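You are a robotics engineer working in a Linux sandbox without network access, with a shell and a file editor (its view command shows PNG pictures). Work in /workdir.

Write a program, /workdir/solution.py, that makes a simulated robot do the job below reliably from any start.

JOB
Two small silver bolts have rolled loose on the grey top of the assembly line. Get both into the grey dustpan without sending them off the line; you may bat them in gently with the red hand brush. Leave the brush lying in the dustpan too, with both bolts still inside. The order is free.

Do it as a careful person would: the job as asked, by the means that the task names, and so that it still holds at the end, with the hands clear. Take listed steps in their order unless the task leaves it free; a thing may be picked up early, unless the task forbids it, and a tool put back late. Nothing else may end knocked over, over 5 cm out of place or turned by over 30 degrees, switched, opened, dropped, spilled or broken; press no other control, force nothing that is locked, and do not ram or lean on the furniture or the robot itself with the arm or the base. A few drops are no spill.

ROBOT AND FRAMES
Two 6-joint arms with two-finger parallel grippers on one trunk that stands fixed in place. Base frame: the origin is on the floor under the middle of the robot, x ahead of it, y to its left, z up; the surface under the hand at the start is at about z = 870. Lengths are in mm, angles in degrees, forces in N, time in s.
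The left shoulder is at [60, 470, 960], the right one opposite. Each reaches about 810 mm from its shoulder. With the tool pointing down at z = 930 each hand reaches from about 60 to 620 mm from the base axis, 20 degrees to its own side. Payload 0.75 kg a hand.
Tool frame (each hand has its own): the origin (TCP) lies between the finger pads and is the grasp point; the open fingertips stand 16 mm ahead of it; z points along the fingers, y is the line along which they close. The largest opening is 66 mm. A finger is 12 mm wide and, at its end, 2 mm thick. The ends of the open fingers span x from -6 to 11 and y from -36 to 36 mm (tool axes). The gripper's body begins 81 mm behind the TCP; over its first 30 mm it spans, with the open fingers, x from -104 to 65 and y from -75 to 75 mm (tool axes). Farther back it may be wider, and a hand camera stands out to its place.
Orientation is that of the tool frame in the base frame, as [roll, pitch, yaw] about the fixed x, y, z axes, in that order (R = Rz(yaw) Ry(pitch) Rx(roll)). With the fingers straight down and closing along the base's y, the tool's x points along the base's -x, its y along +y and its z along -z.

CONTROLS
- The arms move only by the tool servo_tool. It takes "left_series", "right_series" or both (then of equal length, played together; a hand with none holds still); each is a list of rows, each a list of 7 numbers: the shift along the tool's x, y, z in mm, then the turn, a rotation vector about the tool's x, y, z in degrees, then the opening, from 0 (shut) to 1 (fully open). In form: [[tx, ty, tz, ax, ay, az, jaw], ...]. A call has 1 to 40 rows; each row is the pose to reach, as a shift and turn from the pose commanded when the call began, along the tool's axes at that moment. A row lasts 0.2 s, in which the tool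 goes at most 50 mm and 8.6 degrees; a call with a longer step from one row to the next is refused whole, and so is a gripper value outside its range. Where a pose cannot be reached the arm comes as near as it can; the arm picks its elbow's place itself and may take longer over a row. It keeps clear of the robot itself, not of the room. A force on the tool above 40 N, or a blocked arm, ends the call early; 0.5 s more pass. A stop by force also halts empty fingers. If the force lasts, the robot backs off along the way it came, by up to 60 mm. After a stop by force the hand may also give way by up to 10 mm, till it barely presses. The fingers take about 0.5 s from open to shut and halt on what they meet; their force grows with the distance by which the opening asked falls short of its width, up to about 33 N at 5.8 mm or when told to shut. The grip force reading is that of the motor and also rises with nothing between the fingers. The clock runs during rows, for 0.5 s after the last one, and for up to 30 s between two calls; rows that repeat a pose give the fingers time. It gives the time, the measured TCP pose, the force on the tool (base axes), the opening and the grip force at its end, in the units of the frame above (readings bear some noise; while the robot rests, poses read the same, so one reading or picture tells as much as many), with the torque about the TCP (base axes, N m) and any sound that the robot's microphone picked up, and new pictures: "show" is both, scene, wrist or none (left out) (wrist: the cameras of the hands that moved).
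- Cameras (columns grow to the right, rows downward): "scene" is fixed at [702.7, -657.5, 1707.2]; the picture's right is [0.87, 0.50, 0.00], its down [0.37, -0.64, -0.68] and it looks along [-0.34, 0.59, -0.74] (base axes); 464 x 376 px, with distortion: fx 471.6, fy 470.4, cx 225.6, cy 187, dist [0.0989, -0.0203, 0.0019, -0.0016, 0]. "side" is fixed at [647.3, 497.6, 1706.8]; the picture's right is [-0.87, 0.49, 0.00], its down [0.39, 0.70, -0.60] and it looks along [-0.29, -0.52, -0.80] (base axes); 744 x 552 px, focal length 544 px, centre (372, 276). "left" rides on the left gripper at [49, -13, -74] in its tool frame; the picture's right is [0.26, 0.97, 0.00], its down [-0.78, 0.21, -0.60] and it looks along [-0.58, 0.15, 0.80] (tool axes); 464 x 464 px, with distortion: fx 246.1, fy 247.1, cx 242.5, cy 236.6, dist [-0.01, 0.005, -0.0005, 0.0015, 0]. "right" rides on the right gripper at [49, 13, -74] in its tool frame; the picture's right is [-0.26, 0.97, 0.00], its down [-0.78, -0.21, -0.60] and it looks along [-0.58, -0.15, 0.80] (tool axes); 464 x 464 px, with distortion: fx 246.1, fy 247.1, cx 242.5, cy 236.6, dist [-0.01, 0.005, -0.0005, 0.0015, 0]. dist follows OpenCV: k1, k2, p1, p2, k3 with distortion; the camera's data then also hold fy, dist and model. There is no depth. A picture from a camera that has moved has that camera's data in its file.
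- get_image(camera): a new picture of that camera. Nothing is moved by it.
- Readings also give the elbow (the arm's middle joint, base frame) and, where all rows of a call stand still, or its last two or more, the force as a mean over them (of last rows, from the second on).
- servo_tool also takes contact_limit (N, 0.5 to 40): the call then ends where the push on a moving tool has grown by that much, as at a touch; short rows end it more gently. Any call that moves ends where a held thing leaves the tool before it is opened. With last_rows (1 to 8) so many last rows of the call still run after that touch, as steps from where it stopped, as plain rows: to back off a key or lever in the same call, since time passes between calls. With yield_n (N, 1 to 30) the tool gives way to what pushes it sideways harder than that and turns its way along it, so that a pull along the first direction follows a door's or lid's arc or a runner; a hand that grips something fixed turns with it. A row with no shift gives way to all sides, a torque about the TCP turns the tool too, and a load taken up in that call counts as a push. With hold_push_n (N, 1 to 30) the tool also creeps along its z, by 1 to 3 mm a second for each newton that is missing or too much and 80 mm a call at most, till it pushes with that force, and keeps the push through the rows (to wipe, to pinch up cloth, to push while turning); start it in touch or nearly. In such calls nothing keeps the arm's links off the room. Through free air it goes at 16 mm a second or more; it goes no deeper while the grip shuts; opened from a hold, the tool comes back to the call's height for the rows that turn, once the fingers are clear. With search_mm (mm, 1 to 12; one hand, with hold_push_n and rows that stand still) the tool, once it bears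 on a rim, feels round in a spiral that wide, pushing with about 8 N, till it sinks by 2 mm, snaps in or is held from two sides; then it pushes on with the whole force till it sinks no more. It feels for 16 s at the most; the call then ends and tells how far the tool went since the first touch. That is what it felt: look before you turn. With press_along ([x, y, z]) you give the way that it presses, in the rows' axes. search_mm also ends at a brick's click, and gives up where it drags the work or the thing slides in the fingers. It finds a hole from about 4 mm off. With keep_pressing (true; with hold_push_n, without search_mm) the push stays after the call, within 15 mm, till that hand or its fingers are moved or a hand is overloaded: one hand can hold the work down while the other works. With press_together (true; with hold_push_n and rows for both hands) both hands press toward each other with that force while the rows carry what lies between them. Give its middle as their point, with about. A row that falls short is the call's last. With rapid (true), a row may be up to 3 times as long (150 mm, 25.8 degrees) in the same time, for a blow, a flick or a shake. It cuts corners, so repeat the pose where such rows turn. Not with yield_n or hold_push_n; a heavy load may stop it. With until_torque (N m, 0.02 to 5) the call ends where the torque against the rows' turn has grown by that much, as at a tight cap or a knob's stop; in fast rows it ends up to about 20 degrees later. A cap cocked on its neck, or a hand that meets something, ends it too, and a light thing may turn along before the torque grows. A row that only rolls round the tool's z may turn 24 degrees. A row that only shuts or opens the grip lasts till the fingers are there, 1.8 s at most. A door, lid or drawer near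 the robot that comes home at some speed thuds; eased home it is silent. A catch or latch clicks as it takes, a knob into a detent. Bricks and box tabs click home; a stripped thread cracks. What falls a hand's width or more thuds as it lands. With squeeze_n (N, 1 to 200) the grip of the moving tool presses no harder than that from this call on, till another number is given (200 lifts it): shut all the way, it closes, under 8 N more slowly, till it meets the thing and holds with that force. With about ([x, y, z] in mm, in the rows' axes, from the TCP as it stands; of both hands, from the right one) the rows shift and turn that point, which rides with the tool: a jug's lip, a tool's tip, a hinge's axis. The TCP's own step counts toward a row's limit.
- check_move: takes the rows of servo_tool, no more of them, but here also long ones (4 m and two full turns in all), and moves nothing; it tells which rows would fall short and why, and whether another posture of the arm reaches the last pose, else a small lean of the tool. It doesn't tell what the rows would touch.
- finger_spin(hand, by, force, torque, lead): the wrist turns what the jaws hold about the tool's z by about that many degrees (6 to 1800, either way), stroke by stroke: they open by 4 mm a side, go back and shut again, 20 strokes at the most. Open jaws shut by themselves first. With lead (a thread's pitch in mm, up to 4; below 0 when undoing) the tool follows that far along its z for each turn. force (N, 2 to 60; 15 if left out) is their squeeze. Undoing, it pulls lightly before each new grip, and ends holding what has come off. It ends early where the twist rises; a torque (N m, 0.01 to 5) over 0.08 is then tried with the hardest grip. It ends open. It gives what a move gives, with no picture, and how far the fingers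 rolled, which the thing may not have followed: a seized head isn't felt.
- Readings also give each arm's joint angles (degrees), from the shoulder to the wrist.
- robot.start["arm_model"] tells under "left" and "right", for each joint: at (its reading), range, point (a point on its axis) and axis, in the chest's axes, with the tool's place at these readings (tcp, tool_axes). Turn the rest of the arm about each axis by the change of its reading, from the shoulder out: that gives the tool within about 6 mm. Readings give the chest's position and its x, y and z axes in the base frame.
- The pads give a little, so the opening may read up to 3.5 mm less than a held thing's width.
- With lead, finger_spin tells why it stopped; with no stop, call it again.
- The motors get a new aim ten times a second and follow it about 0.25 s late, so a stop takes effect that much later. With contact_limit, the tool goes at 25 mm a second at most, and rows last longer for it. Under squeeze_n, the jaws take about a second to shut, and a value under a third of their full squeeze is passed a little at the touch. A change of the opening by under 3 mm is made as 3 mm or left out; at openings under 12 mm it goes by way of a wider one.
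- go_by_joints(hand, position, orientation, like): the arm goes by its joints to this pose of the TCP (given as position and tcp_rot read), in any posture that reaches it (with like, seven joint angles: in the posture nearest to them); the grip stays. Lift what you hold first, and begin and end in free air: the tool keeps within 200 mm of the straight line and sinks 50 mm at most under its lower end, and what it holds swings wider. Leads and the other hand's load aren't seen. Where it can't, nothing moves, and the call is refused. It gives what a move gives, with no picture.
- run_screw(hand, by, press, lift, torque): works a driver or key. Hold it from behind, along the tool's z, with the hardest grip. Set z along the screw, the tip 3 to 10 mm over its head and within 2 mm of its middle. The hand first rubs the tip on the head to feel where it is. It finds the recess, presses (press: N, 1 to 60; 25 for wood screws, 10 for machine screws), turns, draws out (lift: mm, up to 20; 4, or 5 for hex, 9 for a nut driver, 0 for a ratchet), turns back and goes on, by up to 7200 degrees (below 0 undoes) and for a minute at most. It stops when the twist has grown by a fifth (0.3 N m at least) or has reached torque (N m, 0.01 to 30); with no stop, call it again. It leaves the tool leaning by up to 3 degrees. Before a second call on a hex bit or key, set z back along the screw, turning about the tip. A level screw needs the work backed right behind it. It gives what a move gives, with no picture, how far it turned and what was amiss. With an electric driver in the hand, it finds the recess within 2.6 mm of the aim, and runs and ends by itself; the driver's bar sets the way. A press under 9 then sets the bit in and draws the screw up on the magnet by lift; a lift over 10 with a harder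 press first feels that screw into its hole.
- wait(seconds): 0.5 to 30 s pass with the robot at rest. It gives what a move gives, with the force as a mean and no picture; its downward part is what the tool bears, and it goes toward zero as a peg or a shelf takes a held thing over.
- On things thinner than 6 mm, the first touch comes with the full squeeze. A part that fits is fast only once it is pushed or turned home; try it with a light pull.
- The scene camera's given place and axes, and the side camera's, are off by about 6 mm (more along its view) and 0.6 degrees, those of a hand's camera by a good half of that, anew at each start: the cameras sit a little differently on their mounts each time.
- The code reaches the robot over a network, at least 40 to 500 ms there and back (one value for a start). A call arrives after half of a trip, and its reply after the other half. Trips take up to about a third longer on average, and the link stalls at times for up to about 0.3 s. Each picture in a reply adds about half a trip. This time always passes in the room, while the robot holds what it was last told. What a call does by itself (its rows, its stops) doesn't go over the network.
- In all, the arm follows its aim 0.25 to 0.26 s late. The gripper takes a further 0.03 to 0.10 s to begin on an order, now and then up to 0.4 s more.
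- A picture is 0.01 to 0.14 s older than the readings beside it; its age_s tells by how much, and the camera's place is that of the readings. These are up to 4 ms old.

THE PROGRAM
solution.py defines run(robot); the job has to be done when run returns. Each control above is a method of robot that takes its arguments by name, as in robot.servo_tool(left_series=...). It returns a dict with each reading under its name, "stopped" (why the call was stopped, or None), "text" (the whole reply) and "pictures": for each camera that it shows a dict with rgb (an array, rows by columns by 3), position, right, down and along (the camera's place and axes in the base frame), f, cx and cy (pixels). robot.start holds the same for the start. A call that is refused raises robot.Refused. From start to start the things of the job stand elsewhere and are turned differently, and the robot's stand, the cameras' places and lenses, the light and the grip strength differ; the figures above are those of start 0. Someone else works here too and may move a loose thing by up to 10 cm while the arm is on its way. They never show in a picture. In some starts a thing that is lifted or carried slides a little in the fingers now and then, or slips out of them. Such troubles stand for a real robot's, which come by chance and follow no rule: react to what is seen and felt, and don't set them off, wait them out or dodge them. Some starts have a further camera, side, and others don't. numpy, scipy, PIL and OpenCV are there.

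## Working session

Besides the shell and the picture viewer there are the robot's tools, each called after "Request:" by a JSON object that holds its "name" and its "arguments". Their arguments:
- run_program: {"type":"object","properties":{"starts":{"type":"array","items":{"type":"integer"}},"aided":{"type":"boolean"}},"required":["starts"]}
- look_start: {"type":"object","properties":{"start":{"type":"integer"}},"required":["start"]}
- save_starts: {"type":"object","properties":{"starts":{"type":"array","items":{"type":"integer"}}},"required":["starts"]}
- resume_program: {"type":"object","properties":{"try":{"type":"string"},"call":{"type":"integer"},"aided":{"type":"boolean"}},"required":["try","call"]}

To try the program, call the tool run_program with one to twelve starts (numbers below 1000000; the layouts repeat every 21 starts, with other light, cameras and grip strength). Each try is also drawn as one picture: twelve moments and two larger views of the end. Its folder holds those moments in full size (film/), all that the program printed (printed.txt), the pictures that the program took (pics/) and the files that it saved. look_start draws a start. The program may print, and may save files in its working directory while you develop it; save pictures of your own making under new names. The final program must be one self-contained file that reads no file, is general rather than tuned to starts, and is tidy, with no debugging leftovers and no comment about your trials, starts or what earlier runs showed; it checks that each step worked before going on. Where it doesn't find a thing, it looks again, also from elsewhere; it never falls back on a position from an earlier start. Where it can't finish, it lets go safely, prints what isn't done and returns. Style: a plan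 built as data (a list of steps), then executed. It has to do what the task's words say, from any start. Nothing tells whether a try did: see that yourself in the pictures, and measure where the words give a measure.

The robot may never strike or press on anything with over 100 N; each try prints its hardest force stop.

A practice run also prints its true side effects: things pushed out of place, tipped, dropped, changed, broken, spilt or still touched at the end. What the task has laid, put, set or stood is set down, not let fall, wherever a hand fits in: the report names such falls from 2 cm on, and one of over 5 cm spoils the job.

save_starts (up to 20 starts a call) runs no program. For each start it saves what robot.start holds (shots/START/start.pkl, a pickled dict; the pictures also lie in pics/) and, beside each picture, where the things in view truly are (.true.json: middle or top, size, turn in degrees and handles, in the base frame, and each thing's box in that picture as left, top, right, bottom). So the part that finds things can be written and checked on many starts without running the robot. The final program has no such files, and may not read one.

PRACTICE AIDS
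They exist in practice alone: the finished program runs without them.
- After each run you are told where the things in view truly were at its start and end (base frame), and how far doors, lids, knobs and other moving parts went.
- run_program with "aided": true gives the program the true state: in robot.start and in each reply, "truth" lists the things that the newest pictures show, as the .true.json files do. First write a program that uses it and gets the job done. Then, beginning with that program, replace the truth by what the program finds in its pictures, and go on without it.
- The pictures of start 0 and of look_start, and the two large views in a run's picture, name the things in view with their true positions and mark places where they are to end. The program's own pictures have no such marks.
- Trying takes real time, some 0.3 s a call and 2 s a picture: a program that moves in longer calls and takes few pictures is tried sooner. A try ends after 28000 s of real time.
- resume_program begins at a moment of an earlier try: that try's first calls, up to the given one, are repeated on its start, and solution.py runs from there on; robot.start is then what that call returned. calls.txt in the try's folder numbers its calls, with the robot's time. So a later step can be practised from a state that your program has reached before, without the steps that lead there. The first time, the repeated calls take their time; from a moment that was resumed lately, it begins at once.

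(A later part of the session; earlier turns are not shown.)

```bash
cd /workdir && cat src/a_geom.py src/b_shapes.py src/c_view.py src/d_pan.py
```

```text
"""Put the two loose bolts, then the hand brush, into the dustpan.

Each arm first measures its own joint offsets by looking at the dustpan. The
left hand picks the bolts up and sets them on the pan's floor; the right hand
lays the brush beside them. Lengths are in mm, angles in degrees, and poses are
4 x 4 matrices in the base frame.
"""
import contextlib
import copy
import functools
import itertools
from collections import namedtuple

import cv2
import numpy as np
from scipy import ndimage
from scipy.optimize import least_squares, minimize
from scipy.spatial.transform import Rotation

TOP = 870.0     # height of the line's top
OPEN = 66.0     # widest opening of a gripper


class Setback(Exception):
    """A step did not work; it may be tried again after a new look."""


# ---------------------------------------------------------------- geometry

def shift(x=0.0, y=0.0, z=0.0):
    pose = np.eye(4)
    pose[:3, 3] = x, y, z
    return pose


def turn(axis, angle):
    i, j = {"x": (1, 2), "y": (2, 0), "z": (0, 1)}[axis]
    c, s = np.cos(np.radians(angle)), np.sin(np.radians(angle))
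    pose = np.eye(4)
    pose[i, i], pose[i, j], pose[j, i], pose[j, j] = c, -s, s, c
    return pose


def nudge(change):
    """The pose made of a shift and a rotation vector."""
    pose = shift(*change[:3])
    pose[:3, :3] = cv2.Rodrigues(np.radians(np.asarray(change[3:], float)))[0]
    return pose


def change_of(pose):
    """The shift and the rotation vector of a pose."""
    return np.r_[pose[:3, 3], Rotation.from_matrix(pose[:3, :3]).as_rotvec(degrees=True)]


def invert(pose):
    result = np.eye(4)
    result[:3, :3] = pose[:3, :3].T
    result[:3, 3] = -pose[:3, 3] @ pose[:3, :3]
    return result


def carry(pose, points):
    return np.asarray(points, float) @ pose[:3, :3].T + pose[:3, 3]


def on_top(x, y, yaw):
    return shift(x, y, TOP) @ turn("z", yaw)


def yaw_of(pose):
    return np.degrees(np.arctan2(pose[1, 0], pose[0, 0]))


def apart(first, second):
    """The level distance between two poses."""
    return np.linalg.norm(first[:2, 3] - second[:2, 3])


def alike(first, second, distance):
    """Whether two poses on the top agree to that distance, at their origins and 200 mm from them."""
    return apart(first, second) < distance and np.radians(abs(wrap(yaw_of(first) - yaw_of(second)))) < distance / 200


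def wrap(angle, period=360.0):
    return (angle + period / 2) % period - period / 2


def hand_turn(heading, lean=0.0, roll=0.0):
    """Fingers down, closing across the heading, their tips leaning toward it."""
    return turn("z", heading) @ turn("x", roll) @ turn("y", 180.0 - lean)


def box(xs, ys, zs):
    return np.array(list(itertools.product(xs, ys, zs)), float)


def ring(x, y_radius, z_radius, z, corners=10):
    angle = np.arange(corners) * 2 * np.pi / corners
    return np.c_[np.full(corners, x), y_radius * np.cos(angle), z + z_radius * np.sin(angle)]


def loft(*sections):
    """The convex parts between cross-sections that follow one another."""
    return [np.vstack(pair) for pair in zip(sections, sections[1:])]



# ------------------------------------------------------------------ shapes
# A shape is a list of convex parts, each given by its corners.

# The dustpan's frame: origin under the middle of its floor, x toward the lip.
PAN_BACK, PAN_LIP, PAN_FRONT, PAN_SIDE = -84.0, 84.0, 129.7, 120.3
PAN_FLOOR, PAN_RIM = 3.0, 49.5
PAN_WALL_X, PAN_WALL_Z = (PAN_BACK, -32.0, 118.0), (PAN_RIM, PAN_RIM, 4.5)
PAN_BASE = box((PAN_BACK, PAN_FRONT), (-PAN_SIDE, PAN_SIDE), (PAN_FLOOR,))
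PAN_WALLS = (
    loft(ring(PAN_BACK, 12, 12, 43), ring(-150, 12, 12, 48), ring(-213, 11, 11, 53))
    + [box((PAN_BACK - 2, PAN_BACK + 1), (-PAN_SIDE, PAN_SIDE), (0, PAN_RIM)),
       box((PAN_BACK, PAN_BACK + 15), (-PAN_SIDE, PAN_SIDE), (PAN_RIM - 3, PAN_RIM))]
    + [part for side in (-1, 1) for part in loft(*(
        box((x,), (side * 118, side * 122), (0, np.interp(x, PAN_WALL_X, PAN_WALL_Z)))
        for x in (PAN_BACK, -32, -2, 28, 58, 88, 118, PAN_FRONT)))])


def pan_edges():
    """Points along the dustpan's edges, the edges' directions, and which edges bound the dark lip."""
    lines = [((PAN_FRONT, -PAN_SIDE, 1), (PAN_FRONT, PAN_SIDE, 1)),
             ((PAN_LIP, 117, 5), (PAN_LIP, -117, 5)),
             ((PAN_BACK, -PAN_SIDE, PAN_FLOOR), (PAN_BACK, PAN_SIDE, PAN_FLOOR))]
    for y in (-PAN_SIDE, PAN_SIDE):
        rim = [(x, y, z) for x, z in zip(PAN_WALL_X, PAN_WALL_Z)]
        foot = (PAN_BACK, y, PAN_FLOOR)
        lines += [(rim[0], rim[1]), (rim[1], rim[2]), (rim[0], (PAN_BACK, y / 6, PAN_RIM)),
                  (foot, rim[0]), (foot, (PAN_LIP, y, PAN_FLOOR))]
    points, directions, on_lip = [], [], []
    for index, (start, end) in enumerate(np.array(lines, float)):
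        length = np.linalg.norm(end - start)
        count = int(length / 13)
        points += [start + (end - start) * (k + 0.5) / count for k in range(count)]
        directions += [(end - start) / length] * count
        on_lip += [index < 2] * count
    return np.array(points), np.array(directions), np.array(on_lip)


PAN_EDGE_POINTS, PAN_EDGE_DIRECTIONS, PAN_EDGE_ON_LIP = pan_edges()

# The brush's frame: origin under its middle, x toward the head, bristles down.
BRUSH_HEAD = loft(*(box((x,), (-y, y), (51, 61)) for x, y in ((-17, 17), (25, 17), (67, 17), (109, 17), (142, 12))))
BRUSH_HANDLE = loft(*(ring(x, radius, radius, 61.7 - x / 21) for x, radius in
                      ((5, 12), (-30, 12), (-65, 11.5), (-100, 11), (-132, 11), (-142, 4))))
BRUSH_RED = BRUSH_HEAD + BRUSH_HANDLE
BRISTLES = loft(*(box((x,), (-18, 18), (0, 50)) for x in (-10, 39, 88, 138)))
BRUSH_PARTS = BRUSH_RED + BRISTLES
BRUSH_AXIS = 58.0       # height of the line through head and handle
BRUSH_RESTS = [shift(z=height) @ turn("x", roll) @ shift(z=-BRUSH_AXIS)     # upright, on a side, on its back
               for roll, height in ((0, BRUSH_AXIS), (90, 18), (-90, 18), (180, 15))]

# A bolt's frame: origin under its middle, x along it.
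BOLT_PARTS = [box((-16, 16), (-6, 6), (0, 12))]

# The hand, in the tool's frame.
FINGERTIP = box((-1.3, 7.7), (0,), (16,))
PALM = box((-35, 35), (-75, 75), (-111, -81))


def finger_parts(opening):
    half = opening / 2
    return [np.vstack([box((-1.3, 7.7), (side * half, side * (half + 2.6)), (16,)),
                       box((-23, 22), (side * (half + 4.5), side * (half + 34)), (-55,))])
            for side in (-1, 1)]


def body_parts(sign):
    """Palm, finger rail, wrist, the bracket on the palm and the camera; the sign is the camera's side."""
    return [PALM, box((-25, 25), (-67, 67), (-81, -55)), box((-35, 35), (-35, 35), (-235, -111)),
            box((-104, -35), (-25, 25), (-125, -70)), box((40, 66), (2 * sign, 28 * sign), (-95, -68))]


def dots(parts, step=7.0):
    """Points spread over the parts' edges and diagonals."""
    points = np.vstack([np.linspace(a, b, int(np.linalg.norm(b - a) / step) + 2)
                        for part in parts for a, b in itertools.combinations(part, 2)])
    corners = np.vstack(parts)
    return np.vstack([corners, points[np.unique(np.round(points / step), axis=0, return_index=True)[1]]])

# ---------------------------------------------------------------- pictures

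class View:
    """A picture, its colour channels and the pose of its camera."""

    def __init__(self, picture):
        self.pose = shift(*picture["position"])
        axes = np.column_stack([picture[name] for name in ("right", "down", "along")])
        self.pose[:3, :3] = Rotation.from_matrix(axes).as_matrix()
        self.focal = np.array([picture["f"], picture.get("fy", picture["f"])])
        self.centre = np.array([picture["cx"], picture["cy"]]) - 0.5
        self.lens = np.asarray(picture.get("dist", np.zeros(5)), float)
        colour = np.log(cv2.GaussianBlur(picture["rgb"].astype(np.float32), (0, 0), 0.7) + 10)
        self.grey = colour.mean(2)
        self.green = colour[..., 1] - (colour[..., 0] + colour[..., 2]) / 2
        self.red = colour[..., 0] - colour[..., 1]
        self.red -= np.median(self.red)
        self.clear = np.ones(self.grey.shape, bool)     # not hidden by the fingers
        self.pivot = self.pose[:3, 3]                   # the point that the pose errs about
        self.doubt = np.array([2.0, 0.1, 0.1])          # likely error in height and in tilt

    def project(self, points):
        """Pixels of the points, and whether each lies in front of the camera."""
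        local = (points - self.pose[:3, 3]) @ self.pose[:3, :3]
        x, y = (local[:, :2] / np.maximum(local[:, 2:], 5.0)).T
        k1, k2, p1, p2, k3 = self.lens
        r = np.minimum(x * x + y * y, 2.0)
        gain = 1 + r * (k1 + r * (k2 + r * k3))
        bound = np.clip([x, y], -1.5, 1.5)
        skew = 2 * (p2 * bound[0] + p1 * bound[1])
        flat = np.stack([x * gain + bound[0] * skew + p2 * r, y * gain + bound[1] * skew + p1 * r], 1)
        return flat * self.focal + self.centre, local[:, 2] > 12

    def ground(self, pixels, height=0.0):
        """Where the pixels' rays come down to that height over the top."""
        matrix = np.array([[self.focal[0], 0, self.centre[0]], [0, self.focal[1], self.centre[1]], [0, 0, 1]])
        flat = cv2.undistortPoints(np.asarray(pixels, float).reshape(-1, 1, 2), matrix, self.lens)[:, 0]
        rays = np.c_[flat, np.ones(len(flat))] @ self.pose[:3, :3].T
        eye = self.pose[:3, 3]
        return eye + rays * (TOP + height - eye[2]) / np.minimum(rays[:, 2:], -1e-3)

    def sample(self, image, points):
        """The image's values at the points, and whether each point shows."""
        pixels, ahead = self.project(points.reshape(-1, 3))
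        where = pixels[:, ::-1].T
        values = ndimage.map_coordinates(image.astype(np.float32), where, order=1, mode="nearest")
        shows = ahead & (ndimage.map_coordinates(self.clear.astype(np.uint8), where, order=0) > 0)
        return values.reshape(points.shape[:-1]), shows.reshape(points.shape[:-1])

    def steep(self, points):
        """Whether the camera looks down on each point, rather than along the top."""
        rays = self.pose[:3, 3] - points
        return rays[..., 2] > 0.42 * np.linalg.norm(rays, axis=-1)

    def scale(self, point):
        """Pixels to a millimetre at the point."""
        return self.focal[0] / max((point - self.pose[:3, 3]) @ self.pose[:3, 2], 20.0)

    def outlines(self, parts, pose):
        pixels, ahead = self.project(carry(pose, np.vstack(parts)))
        ends = np.cumsum([len(part) for part in parts])
        return [cv2.convexHull(pixels[end - len(part):end].astype(np.float32))[:, 0]
                for part, end in zip(parts, ends) if ahead[end - len(part):end].mean() > 0.7]

    def silhouette(self, parts, pose, grow=0):
        mask = np.zeros(self.grey.shape, np.uint8)
        for outline in self.outlines(parts, pose):
            cv2.fillConvexPoly(mask, np.round(outline * 16).astype(np.int32), 1, shift=4)
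        return cv2.dilate(mask, np.ones((2 * grow + 1,) * 2, np.uint8)) > 0

    def cover(self, evidence, parts, pose):
        """The sum of the evidence under a shape's silhouette, in fractions of pixels."""
        outlines = self.outlines(parts, pose)
        if not outlines:
            return 0.0
        corners = np.vstack(outlines)
        low = np.clip(np.floor(corners.min(0)), 0, evidence.shape[::-1]).astype(int)
        high = np.clip(np.ceil(corners.max(0)) + 1, 0, evidence.shape[::-1]).astype(int)
        width, height = high - low
        if min(width, height) < 1:
            return 0.0
        fine = int(np.clip(300 / np.sqrt(width * height), 1, 8))
        mask = np.zeros((height * fine, width * fine), np.uint8)
        for outline in outlines:
            corners = ((outline - low + 0.5) * fine - 0.5) * 16
            cv2.fillConvexPoly(mask, np.round(corners).astype(np.int32), 255, shift=4)
        mask = cv2.resize(mask, (width, height), interpolation=cv2.INTER_AREA)
        return float((evidence[low[1]:high[1], low[0]:high[0]] * mask).sum()) / 255

    def without(self, parts, pose):
        """This view, blind where a shape stands in the way."""
        view = copy.copy(self)
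        view.clear = self.clear & ~self.silhouette(parts, pose, 6)
        return view

    def erring(self, error):
        """How the world seems to move if the camera's height and tilt are off by the error."""
        return shift(*self.pivot) @ nudge([0, 0, error[0], error[1], error[2], 0]) @ shift(*-self.pivot)


def climb(score, steps, rounds=2):
    """The values near zero at which the score is greatest, and that score."""
    steps = np.asarray(steps, float)
    best = np.zeros(len(steps))
    for size in 0.5 ** np.arange(rounds):
        result = minimize(lambda x: -score(x * steps), best, method="Nelder-Mead", options=dict(
            initial_simplex=np.vstack([best, best + size * np.eye(len(steps))]), xatol=0.03, fatol=np.inf))
        best = result.x
    return best * steps, -result.fun


def top_grid(step):
    """Points over the part of the top that the arms can work on."""
    x, y = np.meshgrid(np.arange(150, 1000, step), np.arange(-750, 750, step), indexing="ij")
    return np.stack([x, y, np.full(x.shape, TOP)], -1).astype(float)


# ------------------------------------------------------ finding the dustpan

Sighting = namedtuple("Sighting", "pose score points pixels normals")
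EDGE_DOUBT = 3.0        # in pixels; generous, as the points of one edge err together


def lip_guesses(view, count=4):
    """Poses of the pan at which its dark lip would lie between two light strips."""
    step = 5.0
    grid = top_grid(step)
    grey, shows = view.sample(view.grey, grid)
    shows = shows.astype(np.float32)
    x, y = np.meshgrid(*[np.arange(-32, 33) * step] * 2, indexing="ij")

    def mean_over(kernel, share):
        kernel = kernel.astype(np.float32) / kernel.sum()
        weight = cv2.filter2D(shows, -1, kernel, borderType=cv2.BORDER_CONSTANT)
        total = cv2.filter2D(grey * shows, -1, kernel, borderType=cv2.BORDER_CONSTANT)
        return np.where(weight > share, total / np.maximum(weight, share), np.nan)

    yaws = np.arange(0, 180, 7.5)
    scores = []
    for yaw in np.radians(yaws):
        u, v = x * np.cos(yaw) + y * np.sin(yaw), y * np.cos(yaw) - x * np.sin(yaw)
        contrasts = []
        for middle in (-72, 0, 72):
            band = abs(v - middle) < 36
            lip = mean_over(band & (abs(u) < 14), 0.5)
            sides = [mean_over(band & (abs(u - offset) < 12), 0.3) for offset in (-44, 44)]
            contrasts.append(np.minimum(np.minimum(*sides) - lip, 0.6))
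        lip = mean_over((abs(v) < 108) & (abs(u) < 14), 0.3)
        ends = [mean_over((abs(v - end) < 14) & (abs(u) < 20), 0.3) - lip for end in (-142, 142)]
        scores.append(np.nan_to_num(contrasts, nan=0.1).sum(0)
                      + 0.7 * np.nan_to_num(np.minimum(ends, 0.5), nan=0.2).sum(0))
    scores = np.array(scores)
    best = scores.max(0)
    guesses = []
    for _ in range(count):
        cell = np.unravel_index(best.argmax(), best.shape)
        if best[cell] < 0.9:
            break
        yaw = yaws[scores[:, cell[0], cell[1]].argmax()]
        guesses += [on_top(*grid[cell][:2], yaw + flip) @ shift(-(PAN_LIP + PAN_FRONT) / 2) for flip in (0, 180)]
        best[np.linalg.norm(grid - grid[cell], axis=-1) < 70] = 0
    return guesses


def pan_edges_in_sight(eye):
    """Which edge points the pan's own walls leave in sight from the eye (pan's frame)."""
    points, rays = PAN_EDGE_POINTS, eye - PAN_EDGE_POINTS
    hidden = np.zeros(len(points), bool)
    for axis, wall in ((0, PAN_BACK), (1, -PAN_SIDE), (1, PAN_SIDE)):
        share = (wall - points[:, axis]) / np.where(abs(rays[:, axis]) < 1e-6, 1e-6, rays[:, axis])
        x, y, z = (points + share[:, None] * rays).T
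        hidden |= ((share > 1e-3) & (share < 1) & (x > PAN_BACK - 1) & (abs(y) < PAN_SIDE + 1)
                   & (z < np.interp(x, PAN_WALL_X, PAN_WALL_Z, right=0) - 1))
    return ~hidden


def match_pan_edges(view, channels, pose, radius):
    """For the pan's edge points in sight, the nearest strong edges of the picture."""
    chosen = pan_edges_in_sight(carry(invert(pose), view.pose[:3, 3]))
    chosen &= view.sample(view.grey, carry(pose, PAN_EDGE_POINTS))[1]
    points = PAN_EDGE_POINTS[chosen]
    pixels = view.project(carry(pose, points))[0]
    along = view.project(carry(pose, points + 5 * PAN_EDGE_DIRECTIONS[chosen]))[0] - pixels
    normals = along[:, ::-1] * (-1, 1) / np.maximum(np.linalg.norm(along, axis=1, keepdims=True), 1e-6)
    offsets = np.arange(-radius - 1, radius + 1.1, 0.5)
    probes = (pixels[:, None, None] + normals[:, None, None] * offsets[:, None, None]
              + along[:, None, None] * np.linspace(-1.2, 1.2, 5)[:, None])
    where = [probes[..., 1], probes[..., 0]]
    slopes = [np.gradient(ndimage.map_coordinates(channel, where, order=1, mode="nearest").mean(2), axis=1)
              for channel in channels]
    strength = np.where(PAN_EDGE_ON_LIP[chosen, None], np.maximum(slopes[0] - 0.01, 0), np.hypot(*slopes))
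    strength *= ndimage.map_coordinates(view.clear.astype(np.uint8), where, order=0).min(2)
    strength = np.minimum(strength, 0.03 + 0.1 * strength)
    best = (strength * np.exp(-0.5 * (offsets / radius) ** 2)).argmax(1)
    found = strength[np.arange(len(points)), best] > 0.008
    return points, pixels + normals * offsets[best, None], normals, found


def edge_errors(view, pose, points, pixels, normals):
    return ((view.project(carry(pose, points))[0] - pixels) * normals).sum(1)


def fit_pan(view, guess):
    """Fit the pan's edges, allowing for an error in the camera's height and tilt."""
    channels = view.grey, 4 * cv2.GaussianBlur(view.green, (0, 0), 1.0)
    scale = min(view.scale(guess[:3, 3]), 1.0)
    spread = np.r_[40, 40, 12, view.doubt]

    def flat(x):
        return guess @ shift(x[0], x[1]) @ turn("z", x[2])

    def seen(x):
        return view.erring(x[3:]) @ flat(x)

    def errors(x, matches, tolerance):
        misses = edge_errors(view, seen(x), *matches) / tolerance
        return np.r_[np.sign(misses) * np.sqrt(np.log1p(misses ** 2)) * min(tolerance / EDGE_DOUBT, 1), x / spread]

    x = np.zeros(6)
    for radius in np.maximum(np.array([20, 13, 8, 5, 3, 2]) * scale, 2):
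        *matches, found = match_pan_edges(view, channels, seen(x), radius)
        if found.sum() < 20:
            return Sighting(guess, 0.0, *matches)
        matches = [values[found] for values in matches]
        x = least_squares(errors, x, args=(matches, radius / 4 + 0.3), max_nfev=6).x
    *matches, found = match_pan_edges(view, channels, seen(x), 4)
    good = found & (abs(edge_errors(view, seen(x), *matches)) < 1.5)
    return Sighting(flat(x), good.sum() / (len(good) + 15), *(values[good] for values in matches))


def find_pan(view, expected=None):
    """The best sighting of the dustpan, or None; less is asked of one that bears out the expected pose."""
    sightings = []

    def guesses():
        if expected is not None:
            for x, y, yaw in (0, 0, 0), (20, 0, 4), (-20, 0, -4), (0, 20, -4), (0, -20, 4):
                yield expected @ shift(x, y) @ turn("z", yaw)
        lips = lip_guesses(view)
        yield from lips
        for y, x, lip in itertools.product((0, -35, 35, -70, 70), (0, -25, 25), lips[:4]):
            if (x or y) and not sightings:
                yield lip @ shift(x, y)

    for guess in guesses():
        sighting = fit_pan(view, guess)
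        as_expected = expected is not None and alike(sighting.pose, expected, 12 + 7 * view.doubt[1])
        if sighting.score > (0.52 if as_expected else 0.64) and (as_expected or len(sighting.points) > 50):
            sightings.append(sighting)
            if sighting.score > 0.75:
                break
    return max(sightings, key=lambda sighting: sighting.score, default=None)
```

```bash
cd /workdir && cat src/e_things.py src/f_arm.py
```

```text
# ------------------------------------------ finding the brush and the bolts

def red_evidence(view):
    return np.clip(4 * (view.red - 0.35), -1, 1) * view.clear


def brush_match(view, pose):
    """The share of the brush's silhouette and of the red near it that the two have in common."""
    red, shape = red_evidence(view) > 0, view.silhouette(BRUSH_RED, pose) & view.clear
    near = view.silhouette(BRUSH_RED, pose, int(25 * view.scale(pose[:3, 3])))
    return (red & shape).sum() / (((red & near) | shape).sum() + 50)


def brush_share(view, pose):
    """How much of the brush's length the picture shows."""
    return view.sample(view.grey, carry(pose, [(x, 0, BRUSH_AXIS) for x in range(-140, 141, 10)]))[1].mean()


def fit_brush(view, guess, steps, frame=None, rounds=2):
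    """Move the brush till it covers the most red; give that cover and the pose.

    The steps are those of a shift and a turn in the frame, and zero for what is to stay.
    """
    evidence, steps = red_evidence(view), np.array(steps, float)
    if frame is None:
        frame = shift(*carry(guess, (0, 0, BRUSH_AXIS))) @ turn("z", yaw_of(guess))
    local = invert(frame) @ guess

    def pose_at(x):
        change = np.zeros(6)
        change[steps > 0] = x
        return frame @ nudge(change) @ local

    x, score = climb(lambda x: view.cover(evidence, BRUSH_RED, pose_at(x)), steps[steps > 0], rounds)
    return score, pose_at(x)


def find_brush(view):
    """The pose of the brush in a picture, or None."""
    grid = top_grid(5.0) + (0, 0, 40)
    red, shows = view.sample(red_evidence(view), grid)
    red = (red > 0) & shows & view.steep(grid)
    labels, count = ndimage.label(ndimage.binary_dilation(red, iterations=4))
    sizes = ndimage.sum(red, labels, range(count + 1))
    if sizes.max() < 80:
        return None
    middle, yaw, _ = outline_of(grid[red & (labels == sizes.argmax())])
    pixel = view.project(middle[None])[0]
    fits = []
    for rest, flip in itertools.product(BRUSH_RESTS, (0, 180)):
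        x, y, _ = view.ground(pixel, carry(rest, (0, 0, BRUSH_AXIS))[2])[0]
        fits.append(fit_brush(view, on_top(x, y, yaw + flip) @ rest, (30, 8, 0, 0, 0, 4)))
    fits.sort(key=lambda fit: -fit[0])
    score, pose = fits[0]
    if brush_match(view, pose) < 0.87:
        slanted = [fit_brush(view, guess, (8, 8, 12, 15, 8, 3)) for _, guess in fits[:3]]
        pose = max(slanted + [(1.08 * score, pose)], key=lambda fit: fit[0])[1]
    return pose if brush_match(view, pose) > 0.7 else None


def outline_of(points, smear=(0.0, 0.0)):
    """Middle, direction, width and length of a level patch that a slanting view has smeared by that vector."""
    spread = np.cov(points[:, :2].T)
    along = np.linalg.eigh(spread - np.outer(smear, smear) / 12)[1][:, 1]
    return points.mean(0), np.degrees(np.arctan2(along[1], along[0])), np.sqrt(12 * np.linalg.eigvalsh(spread))


class BoltMap:
    """A picture seen from above. Bolts show in it as short bars of sharp contrast with quiet ground round them."""
    STEP = 1.5
    GRID = top_grid(STEP) + (0, 0, 5)

    def __init__(self, view, hidden, allowed):
        """Hidden is the part of the picture that other things cover; allowed tells where a bolt may lie."""
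        self.eye = view.pose[:3, 3]
        self.grey, shows = view.sample(view.grey, self.GRID)
        shows &= (view.sample(hidden, self.GRID)[0] < 0.01) & view.steep(self.GRID) & allowed(self.GRID)
        self.shows = ndimage.binary_erosion(shows, iterations=2)
        self.slope = np.hypot(*np.gradient(cv2.GaussianBlur(self.grey, (0, 0), 0.6), self.STEP))
        grain = np.median(self.slope[self.shows]) if self.shows.any() else 0.0
        self.sharp = self.shows & (self.slope > max(0.025, 5 * grain))
        self.unexplained = self.sharp & (self.slope > 0.042)

    def bolts(self):
        labels = ndimage.label(ndimage.binary_closing(self.sharp, iterations=2))[0]
        bolts = []
        for index, window in enumerate(ndimage.find_objects(labels), 1):
            window = tuple(slice(max(part.start - 12, 0), part.stop + 12) for part in window)
            patch = ndimage.binary_fill_holes(labels[window] == index)
            if not 350 < patch.sum() * self.STEP ** 2 < 1600:
                continue
            ray = self.GRID[window][patch].mean(0) - self.eye
            smear = (13 + 0.02 * np.linalg.norm(ray)) * ray[:2] / ray[2]
            middle, yaw, (width, length) = outline_of(self.GRID[window][patch], smear)
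            distance, shows = ndimage.distance_transform_edt(~patch), self.shows[window]
            border, ground = (distance > 0) & (distance < 2.1), (distance > 2) & (distance < 12) & shows
            if (26 < length < 62 and width > 11 and shows[border].mean() > 0.7
                    and np.percentile(self.slope[window][patch], 90) > 0.042
                    and self.sharp[window][ground].mean() < 0.2
                    and np.median(self.grey[window][ground]) > np.median(self.grey[self.shows]) - 0.7):
                bolts.append(on_top(*middle[:2], yaw))
                self.unexplained[window] &= ~patch
        return bolts

    def verdict(self, bolt):
        """On a bolt that was not made out: 1 if something glints at its place, -1 if that is bare, else 0."""
        near = np.linalg.norm(self.GRID[..., :2] - bolt[:2, 3], axis=-1) < 26
        area = self.unexplained[near].sum() * self.STEP ** 2
        if area > 130:
            return 1
        in_sight = self.shows[near].mean() > 0.9 and np.linalg.norm(bolt[:3, 3] - self.eye) < 350
        return -1 if in_sight and area < 70 else 0


# ---------------------------------------------------------------- the arms

UPPER_ARM, FOREARM, HAND, CRANK = 305.85, 300.0, 200.0, 11.23
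JOINTS_LOW = np.array([-120, -60, 29, -100, 12, -168])
JOINTS_HIGH = np.array([120, 68, 160, 100, 122, 168])
EASY_ELBOW = 52.0       # with the elbow straighter than this, friction reads as a large force
LEAST_GRIP = 3.5        # fingers that read less than this are empty

Grasp = namedtuple("Grasp", "pose opening")
Load = namedtuple("Load", "parts held grasp origin")    # its shape, its pose in the tool, how and where it was taken


def elbow_play(elbow):
    """How far the aim of an elbow at this angle scatters from call to call."""
    return 0.25 / np.sin(np.radians(elbow - CRANK))


class Arm:
    """An arm with its measured offsets. It moves evenly in its joints, ahead of their friction."""

    def __init__(self, robot, side):
        self.robot, self.side, self.reading = robot, side, robot.start
        self.sign = 1 if side == "right" else -1
        self.mirror = np.array([self.sign, 1, 1, self.sign, 1, self.sign])
        self.shoulder = np.add(robot.start["arm_model"][side]["point"][1], robot.start["chest position"])
        self.base = np.eye(4)               # brings this arm's findings into line with the other's
        self.offsets = np.zeros(6)          # true minus read joint angles
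        self.camera_error = np.eye(4)       # of the camera, in the tool's frame
        self.mount = np.zeros(3)            # where the camera sees the fingers
        self.calibrated = False
        self.lags = np.array([[0.15, 2.5, 1.0, 0.25, 0.25, 0.25],           # of falling joint angles
                              [-0.15, 0.4, 0.1, -0.25, -0.25, -0.25]])      # of rising ones
        self.easy_elbow = EASY_ELBOW
        self.command = self.joints
        self.opening = OPEN
        self.load = None
        self.shunned = []                   # poses at which something went wrong

    @property
    def joints(self):
        return np.delete(self.reading[self.side + "_joint angles"], 2) * self.mirror

    @property
    def width(self):
        return self.reading[self.side + "_grip_width"]

    @property
    def pose(self):
        return self.pose_at(self.joints)

    def forward(self, joints):
        waist, shoulder, elbow, twist, wrist, roll = joints
        return (shift(*self.shoulder) @ turn("z", waist) @ turn("y", shoulder + CRANK) @ shift(z=UPPER_ARM)
                @ turn("y", elbow - CRANK) @ shift(z=FOREARM)
                @ turn("z", twist) @ turn("y", wrist) @ turn("z", roll) @ shift(z=HAND))

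    def pose_at(self, joints):
        """Where the fingers truly are at these readings."""
        return self.base @ self.forward(joints + self.offsets) @ self.camera_error @ shift(*self.mount)

    def joints_for(self, poses):
        """The readings at which the fingers truly take the pose, or each of several."""
        poses = invert(self.base) @ poses @ invert(shift(z=HAND) @ self.camera_error @ shift(*self.mount))
        x, y, z = (poses[..., :3, 3] - self.shoulder).T
        cosine = (x * x + y * y + z * z - UPPER_ARM ** 2 - FOREARM ** 2) / (2 * UPPER_ARM * FOREARM)
        waist, bend = np.arctan2(y, x), np.arccos(np.clip(cosine, -1, 1))
        slope = np.arctan2(np.hypot(x, y), z) - np.arctan2(FOREARM * np.sin(bend), UPPER_ARM + FOREARM * np.cos(bend))
        forearm = Rotation.from_euler("ZY", np.stack([waist, slope + bend], -1))
        rest = forearm.inv().as_matrix() @ poses[..., :3, :3]
        angles = [waist, slope, bend, np.arctan2(rest[..., 1, 2], rest[..., 0, 2]),
                  np.arccos(np.clip(rest[..., 2, 2], -1, 1)), np.arctan2(rest[..., 2, 1], -rest[..., 2, 0])]
        return np.degrees(np.stack(angles, -1)) + (0, -CRANK, CRANK, 0, 0, 0) - self.offsets

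    def reaches(self, poses):
        joints = self.joints_for(poses)
        return ((joints > JOINTS_LOW) & (joints < JOINTS_HIGH)).all(-1)

    def spheres(self, joints):
        """Centres and radii of spheres that cover the forearm, the hand and its load."""
        hand = self.pose_at(joints)
        wrist = carry(hand, (0, 0, -HAND))
        elbow = carry(turn("z", joints[0]) @ turn("y", joints[1] + CRANK), (0, 0, UPPER_ARM)) + self.shoulder
        spheres = [(*centre, 55) for centre in np.linspace(elbow, wrist, 6)]
        spheres += [(*carry(hand, centre), radius) for centre, radius in (((-15, 0, -100), 105), ((0, 0, -25), 60))]
        if self.load:
            spheres += [(*carry(hand @ self.load.held, part.mean(0)), 40) for part in self.load.parts]
        return np.array(spheres)

    def gap(self, joints, other):
        """The room that this arm, at these joint angles, leaves to the other."""
        mine, theirs = self.spheres(joints)[:, None], other.spheres(other.joints)
        return (np.linalg.norm((mine - theirs)[..., :3], axis=2) - (mine + theirs)[..., 3]).min()

    def bearing(self, point):
        return np.degrees(np.arctan2(point[1] - self.shoulder[1], point[0] - self.shoulder[0]))

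    def raised(self, pose, height):
        """The pose lifted by that height; it is drawn inward and tilted as far as elbow and wrist demand."""
        frame = shift(*pose[:3, 3]) @ turn("z", self.bearing(pose[:3, 3] - HAND * pose[:3, 2]))
        elbow = min(self.joints_for(pose)[2] - 0.1, EASY_ELBOW)
        shifts = np.array([frame @ shift(-draw, 0, height) for draw in np.arange(0, 200, 0.5)])
        for tilt in range(0, 60, 2):
            poses = shifts @ turn("y", -tilt) @ invert(frame) @ pose
            result = poses[(self.joints_for(poses)[:, 2] > elbow).argmax()]
            if self.joints_for(result)[4] < JOINTS_HIGH[4]:
                break
        return result

    def call(self, control, **arguments):
        try:
            self.reading = getattr(self.robot, control)(**arguments)
        except self.robot.Refused as refusal:
            raise Setback(f"the {self.side} arm refused a move: {refusal}")
        trouble = self.reading["stopped"] or "out of reach" in self.reading["text"] and "fell short"
        if trouble:
            self.command = self.joints - self.lags[1] * (0, 1, 1, 0, 0, 0)
            raise Setback(f"the {self.side} arm {trouble}")

    def align(self):
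        """Command the present place outright, so that the commanded pose is known exactly."""
        command = np.clip(self.joints - self.lags.mean(0), JOINTS_LOW, JOINTS_HIGH)
        pose = self.forward(command)
        with contextlib.suppress(Setback):
            self.call("go_by_joints", hand=self.side, position=pose[:3, 3].tolist(),
                      orientation=Rotation.from_matrix(pose[:3, :3]).as_euler("xyz", degrees=True).tolist(),
                      like=np.insert(command * self.mirror, 2, 0).tolist())
            self.command = command

    def play(self, commands):
        back = invert(self.forward(self.command))
        rows = [change_of(back @ self.forward(joints)).tolist() + [self.opening / OPEN] for joints in commands]
        self.call("servo_tool", **{self.side + "_series": rows})
        self.command = commands[-1]

    def stations(self, goal, slack):
        """The joint angles to pass on the way to the goal, whose distance from the shoulder may be off by the slack.

        Shoulder and elbow of a stretched arm, working against each other, read as the force limit. So there
        each leg of the way turns both alike: all up, or all down.
        """
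        start, reach = self.joints, carry(goal, (0, 0, -HAND)) - self.shoulder
        shifts = np.outer(sorted(np.linspace(-slack, slack, 41), key=abs), reach / np.linalg.norm(reach))
        targets = self.joints_for(np.array([shift(*offset) for offset in shifts]) @ goal)
        targets = np.clip(targets, JOINTS_LOW - 2, JOINTS_HIGH + 2)
        way, elbows = targets[0] - start, sorted((start[2], targets[0, 2]))
        if elbows[0] > self.easy_elbow - 1:
            return [targets[0]]
        least, drop = np.array([0.3, elbow_play(elbows[0])]), way[1] + way[2] / 2
        together = ((targets - start)[:, 1:3] * np.sign(drop) >= least * min(abs(drop), 1)).all(1)
        if together.any():
            return [targets[together.argmax()]]
        shares = np.array([0.0, 1.0])
        if way[1] * way[2] < 0 and abs(way[2]) > 4:
            elbows[1] = min(elbows[1], self.easy_elbow)
            shares = np.sort((np.linspace(*elbows, int((elbows[1] - elbows[0]) / 12) + 2) - start[2]) / way[2])
        stations = [start + shares[0] * way] if shares[0] > 0.01 else []
        for before, after in zip(shares, shares[1:]):
            corner, lift = start + (before + after) / 2 * way, (after - before) / 2 * abs(way[1:3]) + least
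            corner[1:3] -= lift
            corner[4] += lift.sum() * np.cos(np.radians(corner[3]))
            stations += [np.clip(corner, JOINTS_LOW - 3, JOINTS_HIGH + 2), start + after * way]
        return stations + [targets[0]] if shares[-1] < 0.99 else stations

    def glide(self, target, pace, touching):
        """Go evenly to these joint angles; in free air, learn how far each joint lags."""
        start = self.joints
        way = target - start
        moving, rising = abs(way) > 0.08, (way > 0).astype(int)
        lags, lead, relief = self.lags[rising, range(6)], np.zeros(6), np.zeros(6)
        if start[2] < self.easy_elbow:
            lead[2] = np.clip(way[2], -elbow_play(start[2]), elbow_play(start[2]))
        if target[2] < self.easy_elbow and not touching:
            relief[1:3] = 0.9 * (moving * (lags - self.lags.mean(0)))[1:3]
        poses = [self.forward(start + share * way) for share in np.linspace(0, 1, 7)]
        steps = np.array([change_of(invert(a) @ b) for a, b in zip(poses, poses[1:])]).reshape(-1, 2, 3)
        count = (6 * np.linalg.norm(steps, axis=2).max(0) / (19, 3.8)).max() / pace
        legs = int(count // 33) + 1
        rows = np.arange(1, int(count / legs) + 4)
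        eased = (1 - np.cos(np.pi * rows / rows[-1])) / 2
        for leg in range(legs):
            commands = np.where(moving, start - lags + lead + np.outer((leg + eased) / legs, way - lead), self.command)
            commands[0] = (commands[0] + self.command) / 2
            ending = [commands[-1]] * 2 + [commands[-1] + relief] if relief.any() and leg == legs - 1 else commands[-1:]
            self.play(np.vstack([commands, ending]))
        surprise = np.where(moving, self.joints - commands[-1] - lags, 0)
        if abs(surprise).max() > 4:
            raise Setback(f"the {self.side} arm did not arrive")
        if not touching:
            self.lags[rising, range(6)] += (0.3, 0.4, 0.25, 0.2, 0.2, 0.2) * surprise

    def move(self, goal, pace=1.0, touching=False):
        """Go to the pose. A force stop of a half stretched arm is put down to friction once."""
        for last_try in (False, True):
            try:
                for station in self.stations(goal, 6.0 if touching else 1.5):
                    self.glide(station, pace, touching)
                return
            except Setback as setback:
                if last_try or "force on the tool" not in str(setback) or self.joints[2] > 75:
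                    self.shunned.append(goal)
                    raise
                self.easy_elbow = max(self.easy_elbow, self.joints[2] + 10)
                self.align()
                pace /= 2

    def ease(self):
        """Stop pressing, and stay in touch."""
        self.play([self.joints - np.average(self.lags, axis=0, weights=(1, 4))] * 2)

    def settle(self, goal, tolerance, pace=1.0):
        """Go to the pose, and correct what the friction leaves over in the level."""
        for _ in range(3):
            self.move(goal, pace)
            if apart(self.pose, goal) < tolerance:
                break

    def grip(self, opening):
        self.opening = opening
        self.play([self.command] * 2)

    def look(self):
        view = View(self.robot.get_image(camera=self.side)["pictures"][self.side])
        return self.place_view(view, self.joints, invert(self.forward(self.joints)) @ view.pose)

    def place_view(self, view, joints, camera):
        """Give a view its true pose, from the readings and the camera's nominal place on the tool."""
        fingers = self.pose_at(joints)
        view.joints, view.camera = joints, camera
        view.pose = fingers @ shift(*-self.mount) @ camera
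        view.pivot = fingers[:3, 3]
        view.doubt = np.array([3.0, 0.5, 0.5] if self.calibrated else [8.0, 4.0, 4.0])
        view.clear = ~view.silhouette(finger_parts(self.width) + [PALM], fingers, 5 if self.calibrated else 18)
        return view

    def measure_mount(self, views):
        """Find the fingers as the shape that stays dark in all views; the last was taken just now."""
        view, fingers, pose = views[-1], finger_parts(self.width), self.pose
        grey = np.max([other.grey for other in views], 0)
        near = view.silhouette([box((-10, 15), (-45, 45), (-5, 20))], pose, 30)
        levels = [np.median(grey[near & part]) for part in (view.silhouette(fingers, pose), view.clear)]
        evidence = np.clip(4 * (np.log(np.exp(levels).mean()) - grey), -1, 1) * near
        self.mount += climb(lambda x: view.cover(evidence, fingers, pose @ shift(*x)), [3, 3, 3])[0]

    def measure_offsets(self, records, pan):
        """Fit the offsets to (view, sighting) records of one pan; give its pose and each record's misfit."""
        spread = np.r_[1.2, 1, 1, 3.5, 2.5, 3.5, 4, 4, 4, 0.4, 0.4, 0.4]
        scatter = np.array([2, 2, 2, 0.2, 0.2, 0.2])

        def pan_at(x):
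            return pan @ shift(x[12], x[13]) @ turn("z", x[14])

        def errors(x):
            terms = [(x[:12] + np.r_[np.zeros(6), self.mount, 0, 0, 0]) / spread, np.arcsinh(x[12:15] / (10, 10, 1.5))]
            for (view, sighting), own in zip(records, x[15:].reshape(-1, 6)):
                view.pose = self.forward(view.joints + x[:6]) @ nudge(x[6:12] + own) @ view.camera
                terms += [own / scatter, edge_errors(view, pan_at(x), *sighting[2:]) / EDGE_DOUBT]
            return np.concatenate(terms)

        x = least_squares(errors, np.zeros(15 + 6 * len(records)), max_nfev=15).x
        self.offsets, self.camera_error = x[:6], nudge(x[6:12])
        return pan_at(x), np.linalg.norm(x[15:].reshape(-1, 6) / scatter, axis=1)
```

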